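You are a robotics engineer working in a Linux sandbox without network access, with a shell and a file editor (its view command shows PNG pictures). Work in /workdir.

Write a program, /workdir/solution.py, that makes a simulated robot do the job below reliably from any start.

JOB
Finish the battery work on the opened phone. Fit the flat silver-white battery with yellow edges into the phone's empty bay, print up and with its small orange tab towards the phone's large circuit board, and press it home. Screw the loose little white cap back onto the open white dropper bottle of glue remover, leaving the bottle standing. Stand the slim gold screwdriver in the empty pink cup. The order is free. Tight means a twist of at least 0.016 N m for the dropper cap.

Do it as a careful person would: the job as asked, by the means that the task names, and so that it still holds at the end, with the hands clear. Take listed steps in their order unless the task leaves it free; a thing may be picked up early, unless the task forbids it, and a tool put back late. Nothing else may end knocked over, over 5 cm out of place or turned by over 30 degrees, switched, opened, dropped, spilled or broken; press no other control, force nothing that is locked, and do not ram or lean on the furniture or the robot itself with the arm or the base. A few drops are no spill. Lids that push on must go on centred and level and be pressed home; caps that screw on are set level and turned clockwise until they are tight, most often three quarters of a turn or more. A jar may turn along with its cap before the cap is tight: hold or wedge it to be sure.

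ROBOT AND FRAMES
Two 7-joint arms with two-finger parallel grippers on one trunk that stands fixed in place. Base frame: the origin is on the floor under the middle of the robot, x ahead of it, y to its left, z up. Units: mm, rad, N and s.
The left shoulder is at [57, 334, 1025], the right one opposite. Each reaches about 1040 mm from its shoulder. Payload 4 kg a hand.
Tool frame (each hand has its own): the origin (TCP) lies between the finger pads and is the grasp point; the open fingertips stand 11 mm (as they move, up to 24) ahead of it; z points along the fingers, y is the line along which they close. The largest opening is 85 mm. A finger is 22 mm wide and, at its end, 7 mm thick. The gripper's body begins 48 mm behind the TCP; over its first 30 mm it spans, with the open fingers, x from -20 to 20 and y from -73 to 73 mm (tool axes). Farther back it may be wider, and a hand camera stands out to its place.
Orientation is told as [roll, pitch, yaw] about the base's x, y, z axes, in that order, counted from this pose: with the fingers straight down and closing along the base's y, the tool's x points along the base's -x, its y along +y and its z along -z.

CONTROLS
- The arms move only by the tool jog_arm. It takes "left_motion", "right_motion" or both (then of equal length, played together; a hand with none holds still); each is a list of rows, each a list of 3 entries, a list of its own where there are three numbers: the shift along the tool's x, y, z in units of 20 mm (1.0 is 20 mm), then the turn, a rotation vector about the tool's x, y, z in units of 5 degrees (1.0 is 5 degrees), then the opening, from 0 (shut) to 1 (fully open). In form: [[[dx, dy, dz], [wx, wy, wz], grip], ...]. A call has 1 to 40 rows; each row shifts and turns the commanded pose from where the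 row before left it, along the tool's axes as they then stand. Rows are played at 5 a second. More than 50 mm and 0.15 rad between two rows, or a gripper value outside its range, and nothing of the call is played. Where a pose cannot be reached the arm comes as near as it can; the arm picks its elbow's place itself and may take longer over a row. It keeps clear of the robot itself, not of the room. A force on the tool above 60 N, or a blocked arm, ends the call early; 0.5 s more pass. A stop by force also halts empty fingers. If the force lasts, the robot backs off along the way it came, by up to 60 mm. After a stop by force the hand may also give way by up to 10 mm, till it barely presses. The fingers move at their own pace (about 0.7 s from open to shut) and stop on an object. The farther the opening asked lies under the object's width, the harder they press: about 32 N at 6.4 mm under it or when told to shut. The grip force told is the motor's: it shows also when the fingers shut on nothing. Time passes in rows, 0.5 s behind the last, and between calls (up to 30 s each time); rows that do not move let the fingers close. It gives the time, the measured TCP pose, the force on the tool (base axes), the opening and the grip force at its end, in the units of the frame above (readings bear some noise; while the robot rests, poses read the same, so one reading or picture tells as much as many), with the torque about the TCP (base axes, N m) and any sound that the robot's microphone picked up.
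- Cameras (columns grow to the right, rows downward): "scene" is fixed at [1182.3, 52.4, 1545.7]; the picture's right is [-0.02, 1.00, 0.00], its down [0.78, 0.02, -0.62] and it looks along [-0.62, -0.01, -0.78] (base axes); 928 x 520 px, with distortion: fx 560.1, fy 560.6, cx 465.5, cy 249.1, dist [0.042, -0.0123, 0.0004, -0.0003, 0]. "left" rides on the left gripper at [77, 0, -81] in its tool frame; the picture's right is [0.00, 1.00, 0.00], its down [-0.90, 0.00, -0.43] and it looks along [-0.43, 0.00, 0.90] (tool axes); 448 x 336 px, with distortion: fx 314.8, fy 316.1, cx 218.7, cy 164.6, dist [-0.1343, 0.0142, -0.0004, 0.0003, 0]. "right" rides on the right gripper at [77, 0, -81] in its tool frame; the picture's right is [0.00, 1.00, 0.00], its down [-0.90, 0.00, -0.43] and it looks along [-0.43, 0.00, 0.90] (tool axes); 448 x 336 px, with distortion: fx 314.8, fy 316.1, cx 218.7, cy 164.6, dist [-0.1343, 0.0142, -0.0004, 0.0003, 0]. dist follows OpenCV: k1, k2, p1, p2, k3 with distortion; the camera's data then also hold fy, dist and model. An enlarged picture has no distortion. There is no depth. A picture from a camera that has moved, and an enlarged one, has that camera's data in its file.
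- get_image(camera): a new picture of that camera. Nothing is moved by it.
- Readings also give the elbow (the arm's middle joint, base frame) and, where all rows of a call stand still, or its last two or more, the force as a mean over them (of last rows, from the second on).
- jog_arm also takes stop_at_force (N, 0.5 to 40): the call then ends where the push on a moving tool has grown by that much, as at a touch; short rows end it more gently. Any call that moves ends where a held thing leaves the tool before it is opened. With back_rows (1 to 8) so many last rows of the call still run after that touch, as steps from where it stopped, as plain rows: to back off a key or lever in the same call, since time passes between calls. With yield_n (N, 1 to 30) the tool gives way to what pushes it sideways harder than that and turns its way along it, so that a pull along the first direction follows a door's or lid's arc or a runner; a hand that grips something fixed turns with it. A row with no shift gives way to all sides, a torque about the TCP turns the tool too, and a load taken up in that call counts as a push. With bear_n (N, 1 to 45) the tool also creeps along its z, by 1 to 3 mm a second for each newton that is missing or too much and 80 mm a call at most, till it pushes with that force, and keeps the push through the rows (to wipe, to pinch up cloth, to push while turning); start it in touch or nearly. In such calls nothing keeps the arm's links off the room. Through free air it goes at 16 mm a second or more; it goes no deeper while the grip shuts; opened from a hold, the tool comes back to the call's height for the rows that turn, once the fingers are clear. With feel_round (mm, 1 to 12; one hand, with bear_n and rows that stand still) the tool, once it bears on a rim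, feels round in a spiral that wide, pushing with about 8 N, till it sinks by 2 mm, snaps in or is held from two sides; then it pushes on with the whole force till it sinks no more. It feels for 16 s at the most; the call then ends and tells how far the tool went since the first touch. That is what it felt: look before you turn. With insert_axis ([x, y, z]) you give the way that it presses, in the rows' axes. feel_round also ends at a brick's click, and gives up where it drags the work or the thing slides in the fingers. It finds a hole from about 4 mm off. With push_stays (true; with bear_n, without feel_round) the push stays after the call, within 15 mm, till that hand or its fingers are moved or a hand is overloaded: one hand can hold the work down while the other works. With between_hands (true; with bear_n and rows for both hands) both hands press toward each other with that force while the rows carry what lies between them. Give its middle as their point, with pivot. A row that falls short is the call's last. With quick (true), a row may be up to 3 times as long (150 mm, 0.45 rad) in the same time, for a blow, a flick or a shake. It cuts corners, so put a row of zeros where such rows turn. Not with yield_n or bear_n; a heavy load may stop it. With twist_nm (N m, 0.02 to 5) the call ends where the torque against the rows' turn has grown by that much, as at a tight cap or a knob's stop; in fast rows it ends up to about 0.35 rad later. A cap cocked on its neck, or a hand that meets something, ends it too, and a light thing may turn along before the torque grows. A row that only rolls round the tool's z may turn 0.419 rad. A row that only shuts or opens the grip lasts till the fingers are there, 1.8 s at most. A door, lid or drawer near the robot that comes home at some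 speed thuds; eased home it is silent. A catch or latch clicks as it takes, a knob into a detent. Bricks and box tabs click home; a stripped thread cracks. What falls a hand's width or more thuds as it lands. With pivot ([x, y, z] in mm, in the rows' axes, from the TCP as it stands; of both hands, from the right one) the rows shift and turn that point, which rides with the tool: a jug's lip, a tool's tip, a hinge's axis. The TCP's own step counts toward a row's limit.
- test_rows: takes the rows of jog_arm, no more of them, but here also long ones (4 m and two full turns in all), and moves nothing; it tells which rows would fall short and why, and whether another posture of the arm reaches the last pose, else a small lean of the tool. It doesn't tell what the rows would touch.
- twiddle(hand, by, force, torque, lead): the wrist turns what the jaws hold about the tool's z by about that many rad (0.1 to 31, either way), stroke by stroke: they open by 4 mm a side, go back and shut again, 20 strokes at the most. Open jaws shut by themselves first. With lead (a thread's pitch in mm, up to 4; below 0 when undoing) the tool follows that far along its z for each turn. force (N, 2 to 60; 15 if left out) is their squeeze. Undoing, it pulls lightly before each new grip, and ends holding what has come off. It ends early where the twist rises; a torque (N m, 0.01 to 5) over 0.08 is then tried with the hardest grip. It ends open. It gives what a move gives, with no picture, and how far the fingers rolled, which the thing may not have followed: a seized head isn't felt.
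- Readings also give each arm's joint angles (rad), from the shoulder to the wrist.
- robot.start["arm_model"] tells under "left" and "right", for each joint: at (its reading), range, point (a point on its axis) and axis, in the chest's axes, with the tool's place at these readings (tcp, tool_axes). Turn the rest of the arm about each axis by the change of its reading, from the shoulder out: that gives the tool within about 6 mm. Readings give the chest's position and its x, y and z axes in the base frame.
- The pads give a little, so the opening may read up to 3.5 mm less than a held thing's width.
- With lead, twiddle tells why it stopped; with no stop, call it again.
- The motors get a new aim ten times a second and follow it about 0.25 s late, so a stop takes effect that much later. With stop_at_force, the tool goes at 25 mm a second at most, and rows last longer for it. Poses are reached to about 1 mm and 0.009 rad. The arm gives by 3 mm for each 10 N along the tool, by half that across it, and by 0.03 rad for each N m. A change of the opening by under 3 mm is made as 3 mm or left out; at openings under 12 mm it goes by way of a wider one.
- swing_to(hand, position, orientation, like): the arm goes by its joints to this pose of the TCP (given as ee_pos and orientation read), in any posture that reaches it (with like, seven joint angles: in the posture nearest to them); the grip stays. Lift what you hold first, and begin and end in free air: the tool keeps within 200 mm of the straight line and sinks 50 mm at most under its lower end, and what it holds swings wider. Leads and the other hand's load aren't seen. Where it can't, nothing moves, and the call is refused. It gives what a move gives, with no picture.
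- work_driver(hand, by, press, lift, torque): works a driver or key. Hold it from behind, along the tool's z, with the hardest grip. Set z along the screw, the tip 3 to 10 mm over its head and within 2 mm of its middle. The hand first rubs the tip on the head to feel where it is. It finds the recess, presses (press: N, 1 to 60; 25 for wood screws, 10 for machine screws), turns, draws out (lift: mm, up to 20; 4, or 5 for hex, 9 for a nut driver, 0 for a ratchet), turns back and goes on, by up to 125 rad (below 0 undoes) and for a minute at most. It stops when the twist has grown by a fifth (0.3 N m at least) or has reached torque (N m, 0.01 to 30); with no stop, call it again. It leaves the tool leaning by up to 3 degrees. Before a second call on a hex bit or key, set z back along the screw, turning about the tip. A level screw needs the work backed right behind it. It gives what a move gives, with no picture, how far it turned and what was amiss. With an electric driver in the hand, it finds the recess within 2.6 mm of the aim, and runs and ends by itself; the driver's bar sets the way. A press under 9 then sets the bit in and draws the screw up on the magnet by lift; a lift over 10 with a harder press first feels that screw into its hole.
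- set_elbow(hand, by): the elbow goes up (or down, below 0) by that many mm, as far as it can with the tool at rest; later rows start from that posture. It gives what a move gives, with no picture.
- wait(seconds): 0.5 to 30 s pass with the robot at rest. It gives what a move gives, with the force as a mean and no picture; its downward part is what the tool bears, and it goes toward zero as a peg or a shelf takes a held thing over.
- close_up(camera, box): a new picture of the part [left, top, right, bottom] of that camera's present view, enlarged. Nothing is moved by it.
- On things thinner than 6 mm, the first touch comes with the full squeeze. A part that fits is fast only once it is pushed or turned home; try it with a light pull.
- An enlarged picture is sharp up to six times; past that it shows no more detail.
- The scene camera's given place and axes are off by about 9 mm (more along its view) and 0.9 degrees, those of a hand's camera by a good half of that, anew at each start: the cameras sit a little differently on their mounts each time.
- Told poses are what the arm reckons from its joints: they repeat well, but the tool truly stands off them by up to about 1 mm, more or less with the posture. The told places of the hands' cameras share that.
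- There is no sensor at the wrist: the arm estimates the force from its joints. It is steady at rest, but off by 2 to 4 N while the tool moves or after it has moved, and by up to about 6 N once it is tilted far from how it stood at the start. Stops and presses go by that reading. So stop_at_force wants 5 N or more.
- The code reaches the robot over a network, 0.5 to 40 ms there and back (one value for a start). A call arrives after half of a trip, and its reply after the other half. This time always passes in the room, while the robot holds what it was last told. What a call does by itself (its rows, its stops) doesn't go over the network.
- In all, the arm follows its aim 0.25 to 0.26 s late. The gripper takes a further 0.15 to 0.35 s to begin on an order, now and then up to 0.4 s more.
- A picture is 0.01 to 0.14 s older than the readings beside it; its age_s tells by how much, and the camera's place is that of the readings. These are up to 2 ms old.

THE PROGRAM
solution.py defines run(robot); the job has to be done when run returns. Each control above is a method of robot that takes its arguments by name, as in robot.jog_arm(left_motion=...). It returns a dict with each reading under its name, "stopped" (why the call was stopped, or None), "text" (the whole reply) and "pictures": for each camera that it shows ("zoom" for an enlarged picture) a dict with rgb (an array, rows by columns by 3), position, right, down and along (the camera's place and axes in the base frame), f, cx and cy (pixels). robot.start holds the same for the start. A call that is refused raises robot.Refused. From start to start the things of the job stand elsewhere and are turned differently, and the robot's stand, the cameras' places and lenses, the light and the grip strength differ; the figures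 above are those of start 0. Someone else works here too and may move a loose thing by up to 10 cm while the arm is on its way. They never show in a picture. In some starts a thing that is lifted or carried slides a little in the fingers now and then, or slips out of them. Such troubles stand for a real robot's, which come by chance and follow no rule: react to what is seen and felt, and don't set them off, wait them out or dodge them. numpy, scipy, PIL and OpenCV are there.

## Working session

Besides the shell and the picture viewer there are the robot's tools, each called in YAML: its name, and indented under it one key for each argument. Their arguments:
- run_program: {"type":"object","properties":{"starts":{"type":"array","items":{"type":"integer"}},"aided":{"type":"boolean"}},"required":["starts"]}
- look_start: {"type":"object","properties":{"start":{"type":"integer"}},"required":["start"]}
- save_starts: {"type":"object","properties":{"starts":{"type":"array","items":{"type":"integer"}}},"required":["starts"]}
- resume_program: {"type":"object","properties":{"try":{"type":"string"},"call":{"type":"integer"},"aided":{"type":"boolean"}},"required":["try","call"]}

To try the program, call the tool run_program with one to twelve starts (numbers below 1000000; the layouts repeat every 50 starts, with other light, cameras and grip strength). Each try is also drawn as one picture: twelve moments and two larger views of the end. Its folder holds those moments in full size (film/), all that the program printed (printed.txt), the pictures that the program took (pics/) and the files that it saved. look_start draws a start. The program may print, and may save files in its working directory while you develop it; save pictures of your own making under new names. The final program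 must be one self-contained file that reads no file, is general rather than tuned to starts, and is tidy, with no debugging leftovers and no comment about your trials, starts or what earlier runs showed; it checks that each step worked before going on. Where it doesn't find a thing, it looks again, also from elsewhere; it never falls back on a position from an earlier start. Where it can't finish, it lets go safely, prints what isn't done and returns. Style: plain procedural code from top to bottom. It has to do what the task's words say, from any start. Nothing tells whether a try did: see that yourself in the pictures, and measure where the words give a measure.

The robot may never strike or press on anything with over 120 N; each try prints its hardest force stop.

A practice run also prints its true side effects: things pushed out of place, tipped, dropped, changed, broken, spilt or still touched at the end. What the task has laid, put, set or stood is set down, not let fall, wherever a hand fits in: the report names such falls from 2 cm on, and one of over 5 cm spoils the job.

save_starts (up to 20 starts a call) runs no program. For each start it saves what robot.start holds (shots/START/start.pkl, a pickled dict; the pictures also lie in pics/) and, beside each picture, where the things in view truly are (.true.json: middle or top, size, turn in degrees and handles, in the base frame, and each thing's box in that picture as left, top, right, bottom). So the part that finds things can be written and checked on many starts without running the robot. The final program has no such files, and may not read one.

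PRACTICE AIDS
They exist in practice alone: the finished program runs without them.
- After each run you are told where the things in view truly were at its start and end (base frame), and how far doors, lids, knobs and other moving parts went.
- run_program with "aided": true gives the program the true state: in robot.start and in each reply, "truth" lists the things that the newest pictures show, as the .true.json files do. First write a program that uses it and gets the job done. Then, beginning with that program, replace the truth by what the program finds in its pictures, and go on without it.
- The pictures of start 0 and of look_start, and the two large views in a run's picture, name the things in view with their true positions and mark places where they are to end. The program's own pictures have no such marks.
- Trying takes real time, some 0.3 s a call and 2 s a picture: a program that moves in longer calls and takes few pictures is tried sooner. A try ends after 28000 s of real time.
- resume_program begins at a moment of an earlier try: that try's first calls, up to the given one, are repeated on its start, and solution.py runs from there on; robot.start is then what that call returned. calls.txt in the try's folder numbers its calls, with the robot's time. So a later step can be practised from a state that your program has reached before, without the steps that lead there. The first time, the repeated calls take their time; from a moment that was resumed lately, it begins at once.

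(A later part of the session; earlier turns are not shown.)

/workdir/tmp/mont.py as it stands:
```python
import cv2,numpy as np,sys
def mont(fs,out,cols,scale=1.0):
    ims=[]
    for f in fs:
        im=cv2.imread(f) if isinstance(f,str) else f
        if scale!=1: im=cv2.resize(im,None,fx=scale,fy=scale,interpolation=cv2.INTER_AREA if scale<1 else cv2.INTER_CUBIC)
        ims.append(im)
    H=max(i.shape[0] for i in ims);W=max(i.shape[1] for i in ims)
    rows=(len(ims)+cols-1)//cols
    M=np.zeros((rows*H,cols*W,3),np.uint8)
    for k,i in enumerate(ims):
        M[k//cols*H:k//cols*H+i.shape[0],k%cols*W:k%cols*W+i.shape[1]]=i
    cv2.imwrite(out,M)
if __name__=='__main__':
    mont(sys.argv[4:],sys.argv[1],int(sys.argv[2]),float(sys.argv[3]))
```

View /workdir/tmp/m1.png

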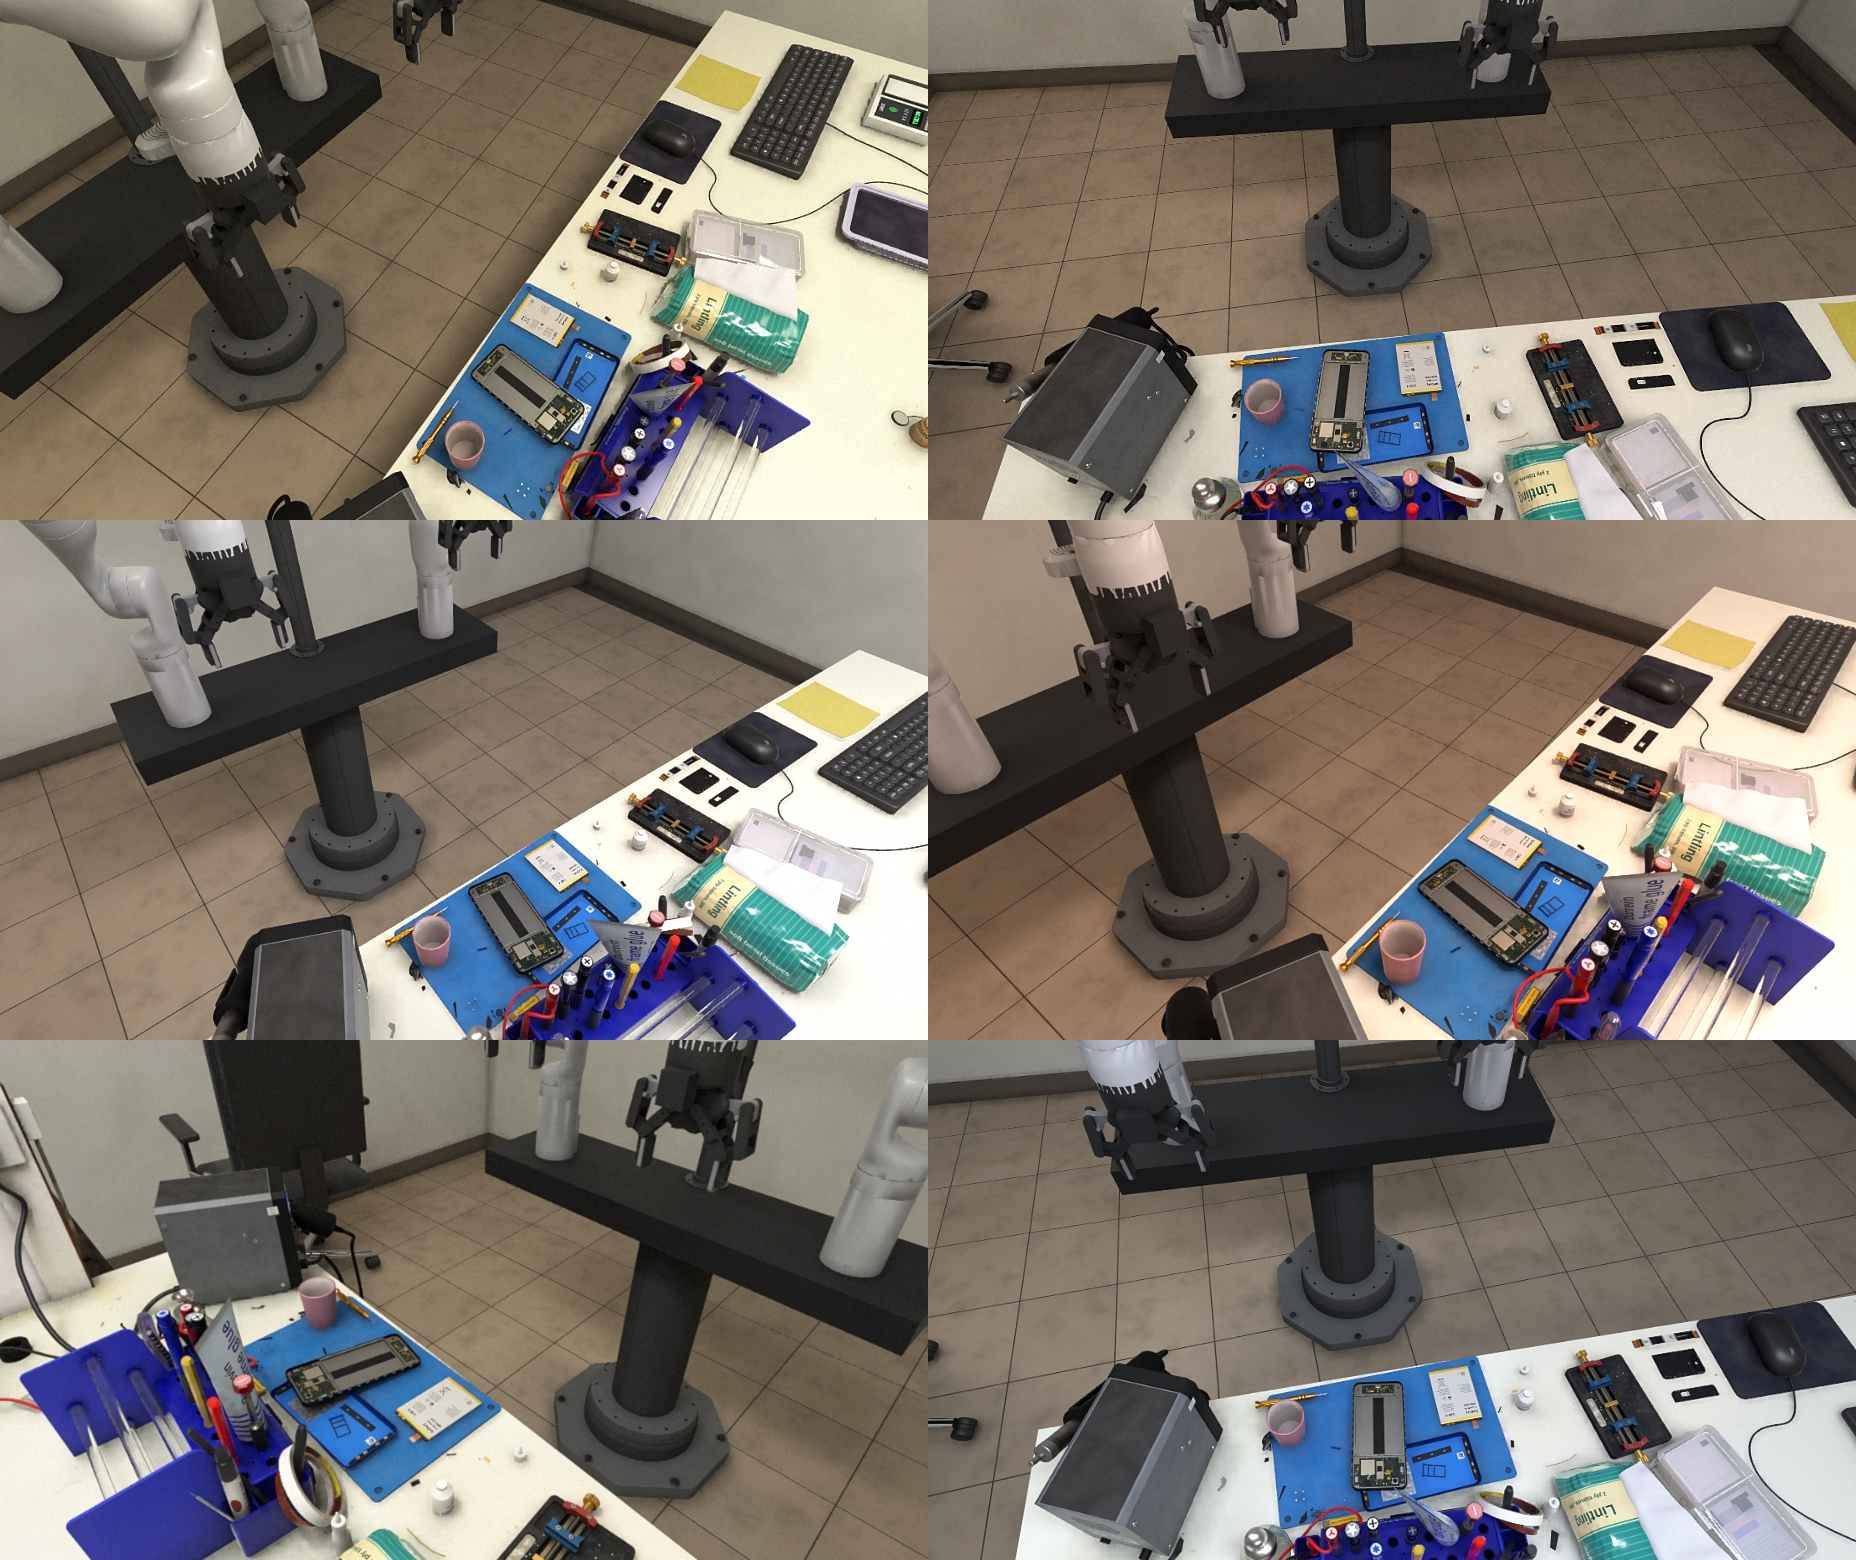

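```bash
cd /workdir; cat > tmp/base.py <<'E'
import math
import pickle
import numpy as np
import cv2
from scipy.spatial.transform import Rotation as Rot
from scipy.optimize import least_squares

R0 = np.diag([-1.0, 1.0, -1.0])
UP = np.array([0.0, 0.0, 1.0])
def unit(v):
    v = np.asarray(v, float)
    return v / np.linalg.norm(v)
def rot(v):
    return Rot.from_rotvec(v).as_matrix()
def rotvec(R):
    return Rot.from_matrix(R).as_rotvec()
def from_rpy(o):
    return Rot.from_euler('xyz', o).as_matrix() @ R0
def to_rpy(R):
    return [float(a) for a in Rot.from_matrix(R @ R0).as_euler('xyz')]
def lean(heading, tilt, roll=0.0):
    """fingers lean by tilt (deg) towards heading (deg), camera on top"""
    h, t = math.radians(heading), math.radians(tilt)
    return rot([0, 0, h]) @ rot([0, -t, 0]) @ np.diag([1.0, -1.0, -1.0]) @ rot([0, 0, math.radians(roll)])
S = {}
def note(r):
    S['last'] = r
    return r
def pose(h):
    r = S['last']
    return np.array(r[h + '_ee_pos'], float), from_rpy(r[h + '_orientation'])
def rows_between(p0, Ra, p1, Rb, grip, step=25.0, turn=0.12):
    w = rotvec(Ra.T @ Rb)
    n = max(1, int(math.ceil(max(np.linalg.norm(p1 - p0) / step, np.linalg.norm(w) / turn))))
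    rows = []
    for i in range(n):
        Ri = Ra @ rot(w * i / n)
        rows.append([list(Ri.T @ (p1 - p0) / n / 20.0), list(np.degrees(w / n) / 5.0), grip])
    return rows
def go(robot, h, p, R=None, grip=None, step=25.0, **kw):
    p0, Ra = pose(h)
    if R is None: R = Ra
    if grip is not None: S[h] = grip / 85.0
    rows = rows_between(p0, Ra, np.array(p, float), R, S.get(h, 1.0), step)
    for i in range(0, len(rows), 40):
        r = note(robot.jog_arm(**{h + '_motion': rows[i:i + 40]}, **kw))
        if r['stopped']: break
    q, Rq = pose(h)
    print('go', h, np.round(p, 1), 'err', np.round(q - p, 1), np.round(np.degrees(rotvec(Rq @ R.T)), 1), r['stopped'], 'F', r[h + '_ft_force'], 'T', r[h + '_ft_torque'], 'w', r[h + '_gripper_width'], r[h+'_finger_force'], 'q', r[h + '_joint angles'], 't', r['clock'])
    return r
def swing(robot, h, p, R, like=None):
    kw = {} if like is None else {'like': list(like)}
    r = note(robot.swing_to(hand=h, position=[float(a) for a in p], orientation=to_rpy(R), **kw))
    q, Rq = pose(h)
    print('swing', h, np.round(q - p, 1), r['stopped'], r[h + '_joint angles'], r[h + '_elbow'], r['clock'])
    return r
LOG = []
def snap(robot, cam, box=None, tag=''):
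    r = robot.get_image(camera=cam) if box is None else robot.close_up(camera=cam, box=[int(b) for b in box])
    pic = r['pictures'][cam if box is None else 'zoom']
    LOG.append(dict(tag=tag, cam=cam, box=box, pic=pic, last={k: v for k, v in S['last'].items() if k != 'pictures'}, truth=r.get('truth')))
    return pic
def dump():
    pickle.dump(LOG, open('log.pkl', 'wb'))
def project(pic, P):
    d = np.asarray(P, float) - pic['position']
    z = d @ pic['along']
    x, y = d @ pic['right'] / z, d @ pic['down'] / z
    if 'dist' in pic:
        k1, k2, p1, p2, _ = pic['dist']
        r2 = x * x + y * y
        g = 1 + k1 * r2 + k2 * r2 * r2
        x, y = x * g + 2 * p1 * x * y + p2 * (r2 + 2 * x * x), y * g + p1 * (r2 + 2 * y * y) + 2 * p2 * x * y
    return np.stack([pic['cx'] + pic['f'] * x, pic['cy'] + pic.get('fy', pic['f']) * y], -1)
E
cat > tmp/e1.py <<'E'
def run(robot):
    note(robot.start)
    T = robot.start['truth']
    print(T)
    T = T['things'] if isinstance(T, dict) else T
    ph = np.array([t for t in T if t['name'] == 'opened phone'][0]['centre'])
    o = ph - [851, -37, 772]
    sc = robot.start['pictures']['scene']
    def zs(cam, pic, P, half):
        u = project(pic, P)
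        ar = pic['rgb'].shape[0] / pic['rgb'].shape[1]
        z = snap(robot, cam, [u[0] - half, u[1] - half * ar, u[0] + half, u[1] + half * ar])
        print({k: (v if k != 'rgb' else v.shape) for k, v in z.items()})
    zs('scene', sc, ph, 100)
    zs('scene', sc, np.array([820, 200, 770]) + o, 78)
    zs('scene', sc, np.array([800, -150, 770]) + o, 78)
    r = swing(robot, 'left', [600, 200, 1000], lean(-10, 25))
    print(r['text'])
    r = go(robot, 'left', np.array([780, 130, 930]) + o, lean(0, 30))
    print(r['text'], r.keys())
    snap(robot, 'left')
    snap(robot, 'scene')
    r = go(robot, 'left', np.array([800, 80, 830]) + o, lean(0, 30))
    pic = snap(robot, 'left')
    zs('left', pic, np.array([817, 85, 765]) + o, 110)
    r = go(robot, 'left', np.array([800, -30, 840]) + o, lean(-9, 35))
    pic = snap(robot, 'left')
    zs('left', pic, np.array([851, -37, 772]) + o, 150)
    snap(robot, 'scene')
    r = go(robot, 'left', np.array([780, 200, 850]) + o, lean(0, 45))
    pic = snap(robot, 'left')
    dump()
E
cat tmp/base.py tmp/e1.py > solution.py
```

```text
(no output)
```

run_program:
  starts: [1]
  aided: true

```text
start 1: the program ran to its end; ended at 17 s after 16 calls; force stops 0; side effects: none; picture: runs/003_start1/film.png
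truly, at the start (base frame, mm): opened phone middle [851.0, -37.0, 772.0], turned -99.0 degrees; glue remover bottle middle [864.0, 225.0, 779.0], turned 62.0 degrees; precision screwdriver middle [775.0, -153.0, 767.0], turned 0.0 degrees; cup top [825.0, -160.0, 767.0], turned -90.0 degrees; temperature down key middle [793.0, -273.0, 868.0], slid to -0.0 (shut 0.0, open 2.0); temperature up key middle [783.0, -295.0, 868.0], slid to -0.0 (shut 0.0, open 2.0); air flow dial middle [783.0, -282.0, 834.0], turned to 120.0 degrees (shut 0.0, open 240.0); hot air handpiece middle [780.0, -389.0, 854.0], turned -108.0 degrees; pen cup middle [825.0, -160.0, 793.0], turned -90.0 degrees; charging port board middle [782.0, -26.0, 768.0], turned -99.0 degrees; glue wad middle [831.0, -194.0, 763.0], turned -91.0 degrees; near clamp screw middle [786.0, 293.0, 772.0], turned to -0.0 degrees (shut -3240.0, open 3240.0); hot air station middle [838.0, -351.0, 843.0], turned -114.0 degrees; volume key middle [858.0, -100.0, 764.0], turned -90.0 degrees; dropper cap middle [790.0, 200.0, 770.0], turned -90.0 degrees; earthing lead middle [744.0, -350.0, 701.0]
truly, at the end (base frame, mm): opened phone middle [851.0, -37.0, 772.0], turned -99.0 degrees; glue remover bottle middle [864.0, 225.0, 779.0], turned 62.0 degrees; precision screwdriver middle [775.0, -153.0, 767.0], turned 0.0 degrees; cup top [825.0, -160.0, 767.0], turned -90.0 degrees; dropper cap middle [790.0, 200.0, 770.0], turned -90.0 degrees; tape scrap middle [819.0, 177.0, 760.0], turned -90.0 degrees; near clamp screw middle [786.0, 293.0, 772.0], turned to -0.0 degrees (shut -3240.0, open 3240.0); wire scrap middle [844.0, 145.0, 760.0], turned -90.0 degrees; near holder jaw middle [834.0, 299.0, 776.0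], slid to 0.0 (shut -18.0, open 18.0); phone battery middle [817.0, 85.0, 765.0], turned -90.0 degrees; foam scrap middle [897.0, 148.0, 761.0], turned -90.0 degrees; board holder middle [868.0, 315.0, 770.0], turned -83.0 degrees; wire offcut middle [931.0, 208.0, 761.0], turned -90.0 degrees; far holder jaw middle [903.0, 308.0, 776.0], slid to 0.0 (shut -18.0, open 18.0); far clamp screw middle [952.0, 315.0, 772.0], turned to 0.0 degrees (shut -3240.0, open 3240.0); dropper cap middle [995.0, 163.0, 811.0], turned -90.0 degrees
truly, parts that move: temperature down key slides from 0 (shut) to 2 (open) mm: -0 at the start, -0 to -0 on the way, -0 at the end; temperature up key slides from 0 (shut) to 2 (open) mm: -0 at the start, -0 to -0 on the way, -0 at the end; air flow dial turns from 0 (shut) to 240 (open) degrees: 120 at the start, 120 to 120 on the way, 120 at the end; near clamp screw turns from -3240 (shut) to 3240 (open) degrees: -0 at the start, -0 to -0 on the way, -0 at the end; near holder jaw slides from -18 (shut) to 18 (open) mm: 0 at the start, 0 to 0 on the way, 0 at the end; far holder jaw slides from -18 (shut) to 18 (open) mm: 0 at the start, 0 to 0 on the way, 0 at the end; far clamp screw turns from -3240 (shut) to 3240 (open) degrees: 0 at the start, 0 to 0 on the way, 0 at the end
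 [0.0, 1.0, 0.0], [0.0, 0.0, 1.0]]
go left [780. 130. 930.] err [0.6 0.6 0.4] [-0.1  0.3  0.3] None F [-0.5, 0.9, -1.5] T [-0.12, -0.16, -0.11] w 85.2 0.1 q [0.506, 0.833, 0.365, 1.126, -0.166, 0.721, -0.23] t 10.4
clock: 10.4
left_ee_pos: [780.6, 130.6, 930.4]
left_orientation: [0.002, 0.518, -3.136]
left_ft_force: [-0.5, 0.9, -1.5]
left_ft_torque: [-0.12, -0.16, -0.11]
left_gripper_width: 85.2
left_finger_force: 0.1
left_joint angles: [0.506, 0.833, 0.365, 1.126, -0.166, 0.721, -0.23]
left_elbow: [337.0, 183.1, 1305.8]
right_ee_pos: [521.8, -150.4, 1014.2]
right_orientation: [-0.002, 0.0, 0.0]
right_ft_force: [-0.4, -0.2, -0.2]
right_ft_torque: [0.03, -0.07, 0.01]
right_gripper_width: 85.2
right_finger_force: 0.1
right_joint angles: [-0.019, 0.559, -0.672, 1.328, 0.346, 1.372, 2.496]
right_elbow: [279.0, -341.1, 1384.0]
left joints allow a turn about the tool's z of: [3.84, -3.316]
chest position: [-0.2, -0.3, 1024.7]
chest axes: [[1.0, 0.0, 0.0001], [0.0, 1.0, 0.0], [-0.0001, 0.0, 1.0]] dict_keys(['stopped', 'text', 'clock', 'left_ee_pos', 'left_orientation', 'left_ft_force', 'left_ft_torque', 'left_gripper_width', 'left_finger_force', 'left_joint angles', 'left_elbow', 'right_ee_pos', 'right_orientation', 'right_ft_force', 'right_ft_torque', 'right_gripper_width', 'right_finger_force', 'right_joint angles', 'right_elbow', "left joints allow a turn about the tool's z of", 'chest position', 'chest axes', 'truth', 'pictures'])
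go left [800.  80. 830.] err [ 0.8 -1.2  1.3] [-0.1 -0.2  0.2] None F [-2.7, 0.9, -1.0] T [0.03, -0.59, -0.03] w 85.2 0.1 q [0.56, 1.033, 0.372, 1.049, -0.18, 0.607, -0.325] t 12.0
{'position': array([825.9,  78.5, 940.3]), 'right': array([ 0.0024, -1.    ,  0.0025]), 'down': array([-0.9966, -0.0026, -0.0824]), 'along': array([ 0.0824, -0.0023, -0.9966]), 'f': 612.9, 'cx': 250.7, 'cy': 80.5, 'age_s': 0.031, 'rgb': (333, 448, 3)}
go left [800. -30. 840.] err [-1.1  1.1 -1.2] [ 0.2  0.3 -0.3] None F [-0.9, -0.7, -0.5] T [0.21, -0.2, -0.02] w 85.2 0.0 q [0.679, 1.087, 0.391, 0.944, -0.187, 0.578, -0.3] t 13.7
{'position': array([815.1, -33.2, 949.8]), 'right': array([-0.1613, -0.9869, -0.0036]), 'down': array([-0.974 ,  0.1597, -0.1612]), 'along': array([ 0.1597, -0.0225, -0.987 ]), 'f': 443.0, 'cx': 228.4, 'cy': 184.8, 'age_s': 0.04, 'rgb': (333, 448, 3)}
go left [780. 200. 850.] err [-0.5 -0.1 -0.1] [-0.3 -0.1  0.2] None F [0.9, -0.3, -0.9] T [0.07, -0.01, 0.18] w 85.2 0.0 q [0.426, 0.846, 0.29, 1.604, -0.147, -0.051, -0.175] t 16.5
```

```bash
cd /workdir; ls runs/003_start1 runs/003_start1/pics; head -c 1500 runs/003_start1/printed.txt | tail -c 300; grep -a "^{'pos\|^swing" runs/003_start1/printed.txt | cut -c1-300; cat runs/003_start1/calls.txt | cut -c1-200
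```

```text
runs/003_start1:
calls.txt
film
film.png
log.pkl
pics
printed.txt
solution.py

runs/003_start1/pics:
000_left.json
000_left.png
000_right.json
000_right.png
000_scene.json
000_scene.png
001_zoom.json
001_zoom.png
002_zoom.json
002_zoom.png
003_zoom.json
003_zoom.png
007_left.json
007_left.png
008_scene.json
008_scene.png
010_left.json
010_left.png
011_zoom.json
011_zoom.png
013_left.json
013_left.png
014_zoom.json
014_zoom.png
015_scene.json
015_scene.png
017_left.json
017_left.png
, 45.0, 234.0], 'yaw': -108.0, 'tilt': 57, 'foot_top_z': [769.0, 939.0]}, {'name': 'pen cup', 'centre': [825.0, -160.0, 793.0], 'size': [51.0, 50.0, 60.0], 'yaw': -90.0, 'tilt': 0, 'foot_top_z': [763.0, 823.0]}, {'name': 'charging port board', 'centre': [782.0, -26.0, 768.0], 'size': [48.0, 14.0, 2.{'position': array([ 966.1, -364. , 1561.4]), 'right': array([0.8257, 0.5642, 0.    ]), 'down': array([ 0.4527, -0.6626, -0.5967]), 'along': array([-0.3366,  0.4927, -0.8025]), 'f': 2625.4, 'cx': 183.6, 'cy': -374.6, 'age_s': 0.019, 'rgb': (518, 928, 3)}
{'position': array([ 966.1, -364. , 1561.4]), 'right': array([0.8257, 0.5642, 0.    ]), 'down': array([ 0.4527, -0.6626, -0.5967]), 'along': array([-0.3366,  0.4927, -0.8025]), 'f': 3364.0, 'cx': -222.4, 'cy': 149.7, 'age_s': 0.035, 'rgb': (518, 928, 3)}
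{'position': array([ 966.1, -364. , 1561.4]), 'right': array([0.8257, 0.5642, 0.    ]), 'down': array([ 0.4527, -0.6626, -0.5967]), 'along': array([-0.3366,  0.4927, -0.8025]), 'f': 3366.3, 'cx': 538.1, 'cy': -817.0, 'age_s': 0.029, 'rgb': (518, 928, 3)}
swing left [-0.2  0.1 -0.5] None [0.469, 0.351, 0.291, 1.693, -0.126, 0.679, 0.042] [193.0, 269.1, 1419.2] 8.1
{'position': array([825.9,  78.5, 940.3]), 'right': array([ 0.0024, -1.    ,  0.0025]), 'down': array([-0.9966, -0.0026, -0.0824]), 'along': array([ 0.0824, -0.0023, -0.9966]), 'f': 612.9, 'cx': 250.7, 'cy': 80.5, 'age_s': 0.031, 'rgb': (333, 448, 3)}
{'position': array([815.1, -33.2, 949.8]), 'right': array([-0.1613, -0.9869, -0.0036]), 'down': array([-0.974 ,  0.1597, -0.1612]), 'along': array([ 0.1597, -0.0225, -0.987 ]), 'f': 443.0, 'cx': 228.4, 'cy': 184.8, 'age_s': 0.04, 'rgb': (333, 448, 3)}
1 0.1 s close_up
2 0.1 s close_up
3 0.2 s close_up
4 8.1 s swing_to
5 10.4 s jog_arm
6 10.4 s get_image
7 10.5 s get_image
8 12.0 s jog_arm
9 12.1 s get_image
10 12.1 s close_up
11 13.7 s jog_arm
12 13.7 s get_image
13 13.7 s close_up
14 13.8 s get_image
15 16.5 s jog_arm
16 16.5 s get_image
```

```bash
cd /workdir/runs/003_start1/pics; python3 ../../../tmp/mont.py ../../../tmp/m1.png 2 1 001_zoom.png 002_zoom.png 003_zoom.png 015_scene.png;  python3 ../../../tmp/mont.py ../../../tmp/m2.png 3 1.4 007_left.png 010_left.png 011_zoom.png 013_left.png 014_zoom.png 017_left.png
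```

```text
(no output)
```

View /workdir/tmp/m1.png

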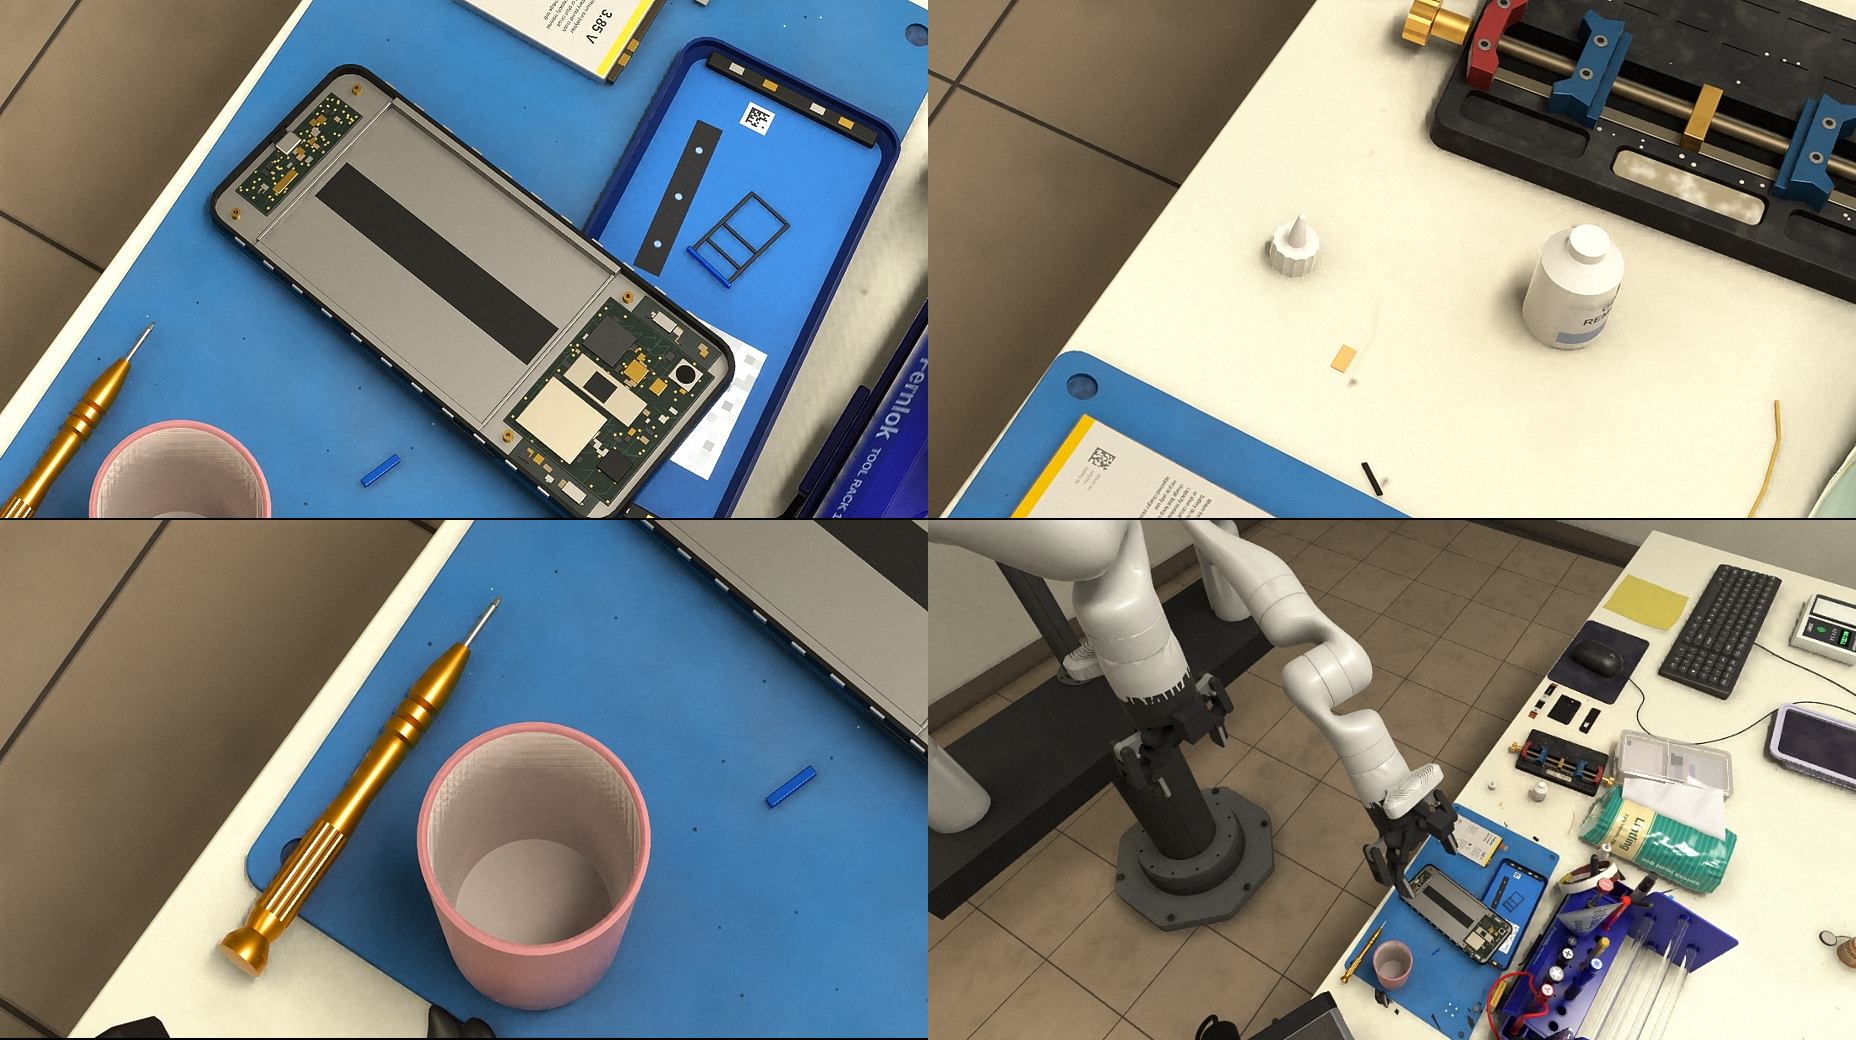

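View /workdir/tmp/m2.png

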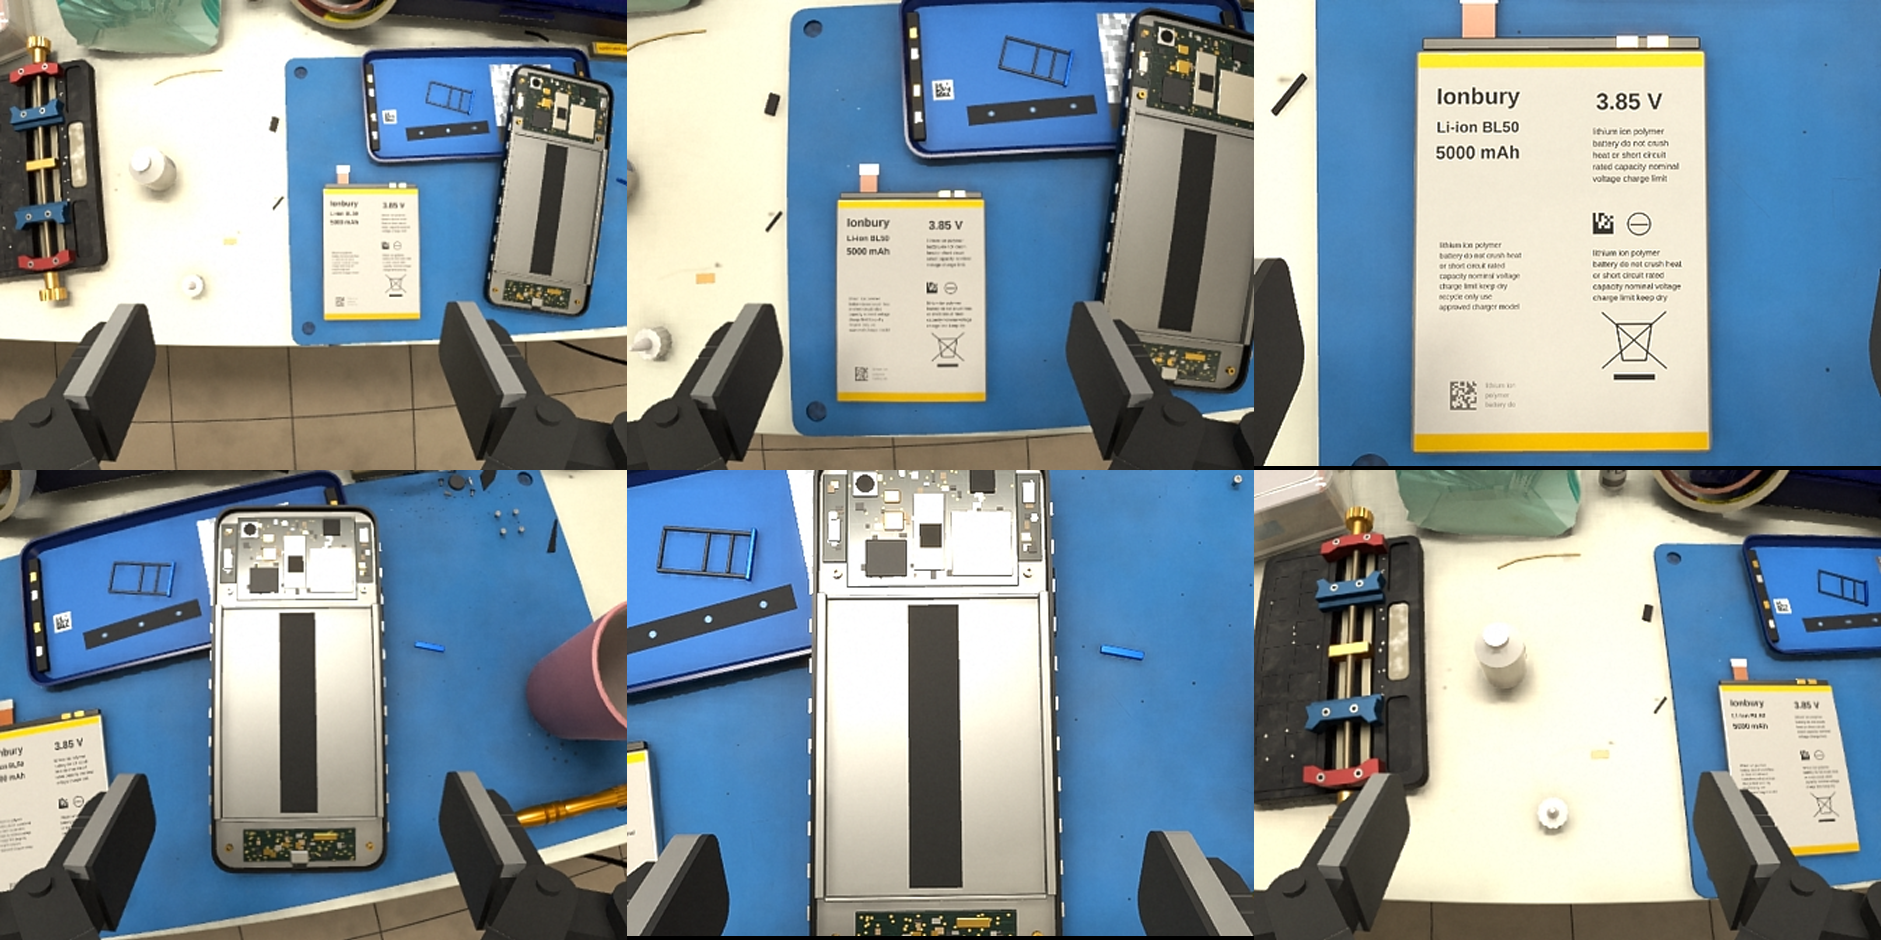

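```bash
cd /workdir; python3 - <<'E'
import pickle,json,numpy as np
L=pickle.load(open('runs/003_start1/log.pkl','rb'))
seen={}
for l in L:
    for t in l['truth']:
        seen.setdefault(t['name']+str(t.get('size')),t)
for s in range(40):
    for c in ['scene','left','right']:
        T=json.load(open(f'shots/{s}/pics/000_{c}.true.json'))['things']
        T0=json.load(open(f'shots/{s}/pics/000_scene.true.json'))['things']
        o=np.array([t for t in T0 if t['name']=='opened phone'][0]['centre'])-[851,-37,772]
        for t in T:
            t=dict(t)
            if 'centre' in t: t['centre']=(np.array(t['centre'])-o).tolist()
            seen.setdefault(t['name']+str(t.get('size')),t)
for k,t in seen.items():
    if 'size' in t: print(t['name'],t.get('centre',t.get('top')),t['size'],t.get('yaw'),t.get('tilt'),t.get('foot_top_z'))
print('bottle and cup rel')
B=[];C=[]
for s in range(40):
    T0=json.load(open(f'shots/{s}/pics/000_scene.true.json'))['things']
    o=np.array([t for t in T0 if t['name']=='opened phone'][0]['centre'])-[851,-37,772]
    B+= [(np.array(t['centre'])-o)[:2].astype(int).tolist() for t in T0 if t['name']=='glue remover bottle']
    C+= [(np.array(t['top'])-o)[:2].astype(int).tolist() for t in T0 if t['name']=='cup']
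print(B);print(C)
E
```

```text
opened phone [851.0, -37.0, 772.0] [75.0, 162.0, 7.0] -99.0 4 [763.0, 781.0]
glue remover bottle [864.0, 225.0, 779.0] [23.0, 23.0, 38.0] 62.0 0 [760.0, 798.0]
precision screwdriver [775.0, -153.0, 767.0] [12.0, 12.0, 106.0] 0.0 90 [760.0, 775.0]
cup [825.0, -160.0, 767.0] [27.0, 27.0] -90.0 None None
hot air handpiece [780.0, -389.0, 854.0] [45.0, 45.0, 234.0] -108.0 57 [769.0, 939.0]
pen cup [825.0, -160.0, 793.0] [51.0, 50.0, 60.0] -90.0 0 [763.0, 823.0]
charging port board [782.0, -26.0, 768.0] [48.0, 14.0, 2.0] -99.0 4 [766.0, 770.0]
glue wad [831.0, -194.0, 763.0] [16.0, 30.0, 8.0] -91.0 7 [757.0, 769.0]
hot air station [838.0, -351.0, 843.0] [153.0, 196.0, 167.0] -114.0 0 [760.0, 927.0]
volume key [858.0, -100.0, 764.0] [14.0, 7.0, 2.0] -90.0 0 [763.0, 765.0]
dropper cap [790.0, 200.0, 770.0] [14.0, 13.0, 21.0] -90.0 0 [760.0, 781.0]
phone battery [817.0, 85.0, 765.0] [63.0, 100.0, 4.0] -90.0 0 [763.0, 767.0]
tape scrap [819.0, 177.0, 760.0] [9.0, 5.0, 0.0] -90.0 0 [760.0, 760.0]
foam scrap [897.0, 148.0, 761.0] [7.0, 11.0, 2.0] -90.0 0 [760.0, 762.0]
pry tool [998.0, 96.0, 820.0] [10.0, 10.0, 109.0] -84.0 16 [766.0, 874.0]
sim tray [915.0, 29.0, 765.0] [32.0, 18.0, 2.0] -104.0 0 [764.0, 766.0]
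repair mat [851.0, -24.0, 761.0] [326.0, 192.0, 3.0] -88.0 0 [760.0, 763.0]
wire offcut [931.0, 208.0, 761.0] [48.0, 10.0, 1.0] -90.0 0 [760.0, 761.0]
phone back cover [912.0, 6.0, 767.0] [165.0, 77.0, 7.0] -87.0 0 [763.0, 770.0]
wire scrap [844.0, 145.0, 760.0] [8.0, 10.0, 1.0] -90.0 0 [760.0, 761.0]
main board [906.0, -46.0, 776.0] [69.0, 40.0, 2.0] -99.0 4 [773.0, 779.0]
double-sided tape roll [989.0, 106.0, 803.0] [85.0, 85.0, 12.0] -114.0 60 [762.0, 844.0]
seal scrap [966.0, -42.0, 761.0] [19.0, 8.0, 1.0] -90.0 0 [760.0, 761.0]
solder wick case [957.0, -105.0, 764.0] [48.0, 10.0, 8.0] -88.0 0 [760.0, 768.0]
screw magnet [942.0, -135.0, 764.0] [9.0, 9.0, 2.0] -90.0 0 [763.0, 765.0]
phone screw [910.0, -150.0, 765.0] [3.0, 2.0, 4.0] -90.0 0 [763.0, 767.0]
board holder [868.0, 315.0, 770.0] [95.0, 143.0, 20.0] -83.0 0 [760.0, 780.0]
rubber scrap [856.0, -196.0, 761.0] [7.0, 6.0, 2.0] -90.0 0 [760.0, 762.0]
steel bracket [878.0, -258.0, 760.0] [14.0, 19.0, 1.0] -90.0 0 [760.0, 761.0]
ribbon cable [775.0, 440.0, 761.0] [14.0, 110.0, 3.0] 0.0 0 [760.0, 763.0]
board cover [820.0, 440.0, 761.0] [70.0, 43.0, 2.0] -90.0 0 [760.0, 762.0]
speaker module [870.0, 440.0, 761.0] [70.0, 18.0, 2.0] -90.0 0 [760.0, 762.0]
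bottle and cup rel
[[759, 163], [864, 225], [894, 200], [859, 224], [848, 195], [894, 190], [841, 182], [862, 230], [852, 173], [838, 231], [890, 214], [845, 230], [864, 225], [812, 157], [885, 179], [838, 213], [772, 235], [826, 219], [847, 192], [888, 180], [856, 211], [775, 233], [840, 204], [888, 170], [779, 165], [885, 225], [893, 215], [855, 234], [842, 198], [865, 174], [858, 188], [862, 182], [870, 200], [842, 208], [887, 203], [762, 254], [794, 157], [821, 197], [841, 196], [855, 171]]
[[856, -157], [825, -160], [857, -143], [825, -160], [825, -160], [825, -160], [825, -160], [825, -160], [858, -154], [825, -160], [825, -160], [825, -160], [825, -160], [825, -160], [862, -160], [825, -160], [861, -152], [825, -160], [825, -160], [825, -160], [825, -160], [825, -160], [825, -160], [825, -160], [825, -160], [825, -160], [825, -160], [842, -158], [867, -142], [825, -160], [825, -160], [833, -151], [847, -150], [845, -148], [835, -146], [852, -157], [848, -148], [855, -150], [825, -160], [825, -160]]
```

```bash
cd /workdir; cat >> tmp/base.py <<'E'
CAM_AT = np.array([77.0, 0.0, -81.0]); CAM_ALONG = unit([-0.43, 0, 0.9])
def view(robot, h, target, R, dist, **kw):
    p = np.asarray(target, float) - dist * R @ CAM_ALONG - R @ CAM_AT
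    return go(robot, h, p, R, **kw)
def zs(robot, cam, pic, P, half, tag=''):
    u = project(pic, P)
    H, W = pic['rgb'].shape[:2]
    hh = half * H / W
    u = np.clip(u, [half, hh], [W - half, H - hh])
    return snap(robot, cam, [u[0] - half, u[1] - hh, u[0] + half, u[1] + hh], tag)
def truth(robot, name, r=None):
    T = (r or robot.start)['truth']
    L = [t for t in T if t['name'] == name]
    return L[0] if L else None
E
cat > tmp/e2.py <<'E'
def run(robot):
    note(robot.start)
    o = np.array(truth(robot, 'opened phone')['centre']) - [851, -37, 772]
    bo = np.array(truth(robot, 'glue remover bottle')['centre'])
    LOG.append(dict(tag='start', cam='left', pic=robot.start['pictures']['left'], box=None, last={k: v for k, v in robot.start.items() if k != 'pictures'}, truth=robot.start['truth']))
    swing(robot, 'left', [600, 200, 1000], lean(-10, 25))
    T = np.array([830, 40, 765]) + o
    for hd, tl, rl in [(0, 30, 0), (20, 45, 0), (-20, 25, 50), (-45, 35, 0), (-20, 40, -50), (-20, 62, 0)]:
        view(robot, 'left', T, lean(hd, tl, rl), 260)
        snap(robot, 'left', tag='cal')
    ph = np.array([838, -35, 771]) + o
    for hd, tl, rl in [(-9, 30, 0), (-9, 60, 0), (-50, 55, 0)]:
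        view(robot, 'left', ph, lean(hd, tl, rl), 180)
        pic = snap(robot, 'left', tag='phone')
        a = np.array([math.cos(-0.157), math.sin(-0.157), 0.07]); b = np.array([0.156, 0.988, 0])
        for i, j in [(1, 1), (1, -1), (-1, -1), (-1, 1)]:
            zs(robot, 'left', pic, ph + a * i * 40 + b * j * 24, 45, 'phonez')
    ba = np.array([811, 85, 767]) + o
    for hd, tl, rl in [(0, 30, 0), (-40, 60, 0)]:
        view(robot, 'left', ba, lean(hd, tl, rl), 180)
        pic = snap(robot, 'left', tag='bat')
        for i, j in [(1, 1), (1, -1), (-1, -1), (-1, 1)]:
            zs(robot, 'left', pic, ba + [i * 42, j * 22, 0], 45, 'batz')
    ca = np.array([790, 200, 770]) + o
    for hd, tl, rl in [(-20, 45, 0), (-20, 80, 0)]:
        view(robot, 'left', (ca + bo) / 2, lean(hd, tl, rl), 220)
        pic = snap(robot, 'left', tag='cap')
        zs(robot, 'left', pic, ca, 37, 'capz')
        zs(robot, 'left', pic, bo, 45, 'botz')
    dump()
E
cat tmp/base.py tmp/e2.py > solution.py
```

```text
(no output)
```

run_program:
  starts: [1]
  aided: true

```text
start 1: the program ran to its end; ended at 38 s after 51 calls; force stops 0; side effects: none; picture: runs/004_start1/film.png
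truly, at the start (base frame, mm): opened phone middle [851.0, -37.0, 772.0], turned -99.0 degrees; glue remover bottle middle [864.0, 225.0, 779.0], turned 62.0 degrees; precision screwdriver middle [775.0, -153.0, 767.0], turned 0.0 degrees; cup top [825.0, -160.0, 767.0], turned -90.0 degrees; temperature down key middle [793.0, -273.0, 868.0], slid to -0.0 (shut 0.0, open 2.0); temperature up key middle [783.0, -295.0, 868.0], slid to -0.0 (shut 0.0, open 2.0); air flow dial middle [783.0, -282.0, 834.0], turned to 120.0 degrees (shut 0.0, open 240.0); hot air handpiece middle [780.0, -389.0, 854.0], turned -108.0 degrees; pen cup middle [825.0, -160.0, 793.0], turned -90.0 degrees; charging port board middle [782.0, -26.0, 768.0], turned -99.0 degrees; glue wad middle [831.0, -194.0, 763.0], turned -91.0 degrees; near clamp screw middle [786.0, 293.0, 772.0], turned to -0.0 degrees (shut -3240.0, open 3240.0); hot air station middle [838.0, -351.0, 843.0], turned -114.0 degrees; volume key middle [858.0, -100.0, 764.0], turned -90.0 degrees; dropper cap middle [790.0, 200.0, 770.0], turned -90.0 degrees; earthing lead middle [744.0, -350.0, 701.0]
truly, at the end (base frame, mm): opened phone middle [851.0, -37.0, 772.0], turned -99.0 degrees; glue remover bottle middle [864.0, 225.0, 779.0], turned 62.0 degrees; precision screwdriver middle [775.0, -153.0, 767.0], turned 0.0 degrees; cup top [825.0, -160.0, 767.0], turned -90.0 degrees; near clamp screw middle [786.0, 293.0, 772.0], turned to -0.0 degrees (shut -3240.0, open 3240.0); dropper cap middle [790.0, 200.0, 770.0], turned -90.0 degrees; near holder jaw middle [834.0, 299.0, 776.0], slid to 0.0 (shut -18.0, open 18.0); tape scrap middle [819.0, 177.0, 760.0], turned -90.0 degrees; board holder middle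 [868.0, 315.0, 770.0], turned -83.0 degrees; far holder jaw middle [903.0, 308.0, 776.0], slid to 0.0 (shut -18.0, open 18.0); phone battery middle [817.0, 85.0, 765.0], turned -90.0 degrees; ribbon cable middle [775.0, 440.0, 761.0], turned 0.0 degrees; foam scrap middle [897.0, 148.0, 761.0], turned -90.0 degrees; board cover middle [820.0, 440.0, 761.0], turned -90.0 degrees; wire offcut middle [931.0, 208.0, 761.0], turned -90.0 degrees; far clamp screw middle [952.0, 315.0, 772.0], turned to 0.0 degrees (shut -3240.0, open 3240.0)
truly, parts that move: temperature down key slides from 0 (shut) to 2 (open) mm: -0 at the start, -0 to -0 on the way, -0 at the end; temperature up key slides from 0 (shut) to 2 (open) mm: -0 at the start, -0 to -0 on the way, -0 at the end; air flow dial turns from 0 (shut) to 240 (open) degrees: 120 at the start, 120 to 120 on the way, 120 at the end; near clamp screw turns from -3240 (shut) to 3240 (open) degrees: -0 at the start, -0 to -0 on the way, -0 at the end; near holder jaw slides from -18 (shut) to 18 (open) mm: 0 at the start, 0 to 0 on the way, 0 at the end; far holder jaw slides from -18 (shut) to 18 (open) mm: 0 at the start, 0 to 0 on the way, 0 at the end; far clamp screw turns from -3240 (shut) to 3240 (open) degrees: 0 at the start, 0 to 0 on the way, 0 at the end
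ing left [-0.3  0.2 -0.1] None [0.454, 0.347, 0.278, 1.696, -0.129, 0.674, 0.047] [193.0, 272.1, 1420.2] 7.9
go left [783.6  40.  915.6] err [ 0.8 -0.5 -1.2] [ 0.2  0.3 -0.2] None F [-0.9, 0.3, -1.2] T [0.03, -0.23, -0.1] w 85.2 0.2 q [0.634, 0.955, 0.421, 0.932, -0.155, 0.822, -0.382] t 10.6
go left [751.3  11.3 898.4] err [7.4 7.  3.7] [-0.6  3.1 -4.1] None F [-1.5, 1.1, -0.5] T [0.04, -0.34, -0.09] w 85.2 0.1 q [0.951, 1.025, 0.747, 1.108, -0.077, 0.667, -0.888] t 12.0
go left [779.   30.  913.7] err [-0.3  0.4  0.5] [ 0.2 -0.   0.1] None F [-0.1, -0.6, 0.5] T [0.16, 0.07, -0.01] w 85.2 0.0 q [0.374, 0.956, -0.086, 0.855, 0.126, 0.901, 0.756] t 15.3
go left [788.   82.  910.9] err [-0.2  0.1 -0. ] [-0.1 -0.1 -0.1] None F [-0.2, 0.5, -0.8] T [0.07, -0.12, -0.1] w 85.2 0.0 q [0.07, 0.911, -0.29, 1.087, -0.169, 0.651, 0.707] t 17.1
go left [762.7  93.1 897.2] err [ 0.4 -0.8  0. ] [-0.1 -0.1  0. ] None F [0.0, -0.3, -1.0] T [0.14, -0.07, 0.03] w 85.2 0.0 q [0.419, 0.775, 0.183, 1.461, -0.588, 0.25, -0.337] t 20.0
go left [718.   80.8 868.1] err [ 0.1  0.2 -0.4] [ 0.   0.3 -0. ] None F [0.0, 2.0, -0.7] T [0.06, -0.29, -0.19] w 85.2 0.0 q [0.298, 0.845, -0.099, 1.915, -0.079, -0.698, 0.117] t 22.2
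go left [798.3 -28.7 841.8] err [-0.  -0.5  1. ] [-0.  -0.   0.1] None F [-0.5, 1.1, -0.7] T [-0.03, -0.2, -0.21] w 85.2 0.1 q [0.679, 1.131, 0.487, 0.803, -0.34, 0.773, -0.225] t 24.5
go left [768.7 -24.  812.2] err [-0.4  0.6  1. ] [-0.2 -0.2  0.1] None F [-2.2, 2.5, -1.3] T [-0.18, -0.45, -0.22] w 85.2 0.1 q [0.927, 1.129, 0.56, 1.51, -0.417, -0.328, -0.293] t 26.4
go left [795.4  15.8 818.2] err [ 0.1  0.2 -1.4] [0.1 0.1 0. ] None F [-0.6, -0.2, -1.2] T [0.1, -0.09, -0.02] w 85.2 0.1 q [-0.197, 1.285, -0.888, 1.288, 0.745, 0.093, 0.311] t 28.9
go left [770.8  85.  837.8] err [-0.8 -0.4 -1.1] [-0.2  0.3 -0.1] None F [0.8, 0.6, 0.0] T [0.0, 0.04, -0.07] w 85.2 0.1 q [0.476, 0.944, 0.136, 1.187, 0.175, 0.543, -0.548] t 31.5
go left [757.2 130.1 808.2] err [0.7 0.1 1.8] [ 0.3 -0.2  0.1] None F [-1.1, 2.3, -0.6] T [-0.09, -0.2, -0.1] w 85.2 0.0 q [-0.159, 1.054, -0.344, 1.672, 0.836, -0.527, -0.117] t 33.9
go left [760.8 236.6 870.2] err [ 0.3 -0.5 -0.8] [ 0.1  0.2 -0.1] None F [-1.3, -0.4, -2.1] T [0.11, -0.38, 0.02] w 85.2 0.0 q [-0.175, 0.803, -0.337, 1.656, 0.665, -0.04, -0.295] t 35.7
go left [721.2 251.  812.5] err [ 0.8  0.9 -0.1] [0.  0.1 0.1] None F [-0.7, 1.2, -1.4] T [0.11, -0.34, -0.05] w 85.2 0.0 q [-0.26, 1.22, -0.25, 1.99, 0.466, -1.333, 0.237] t 37.9
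```

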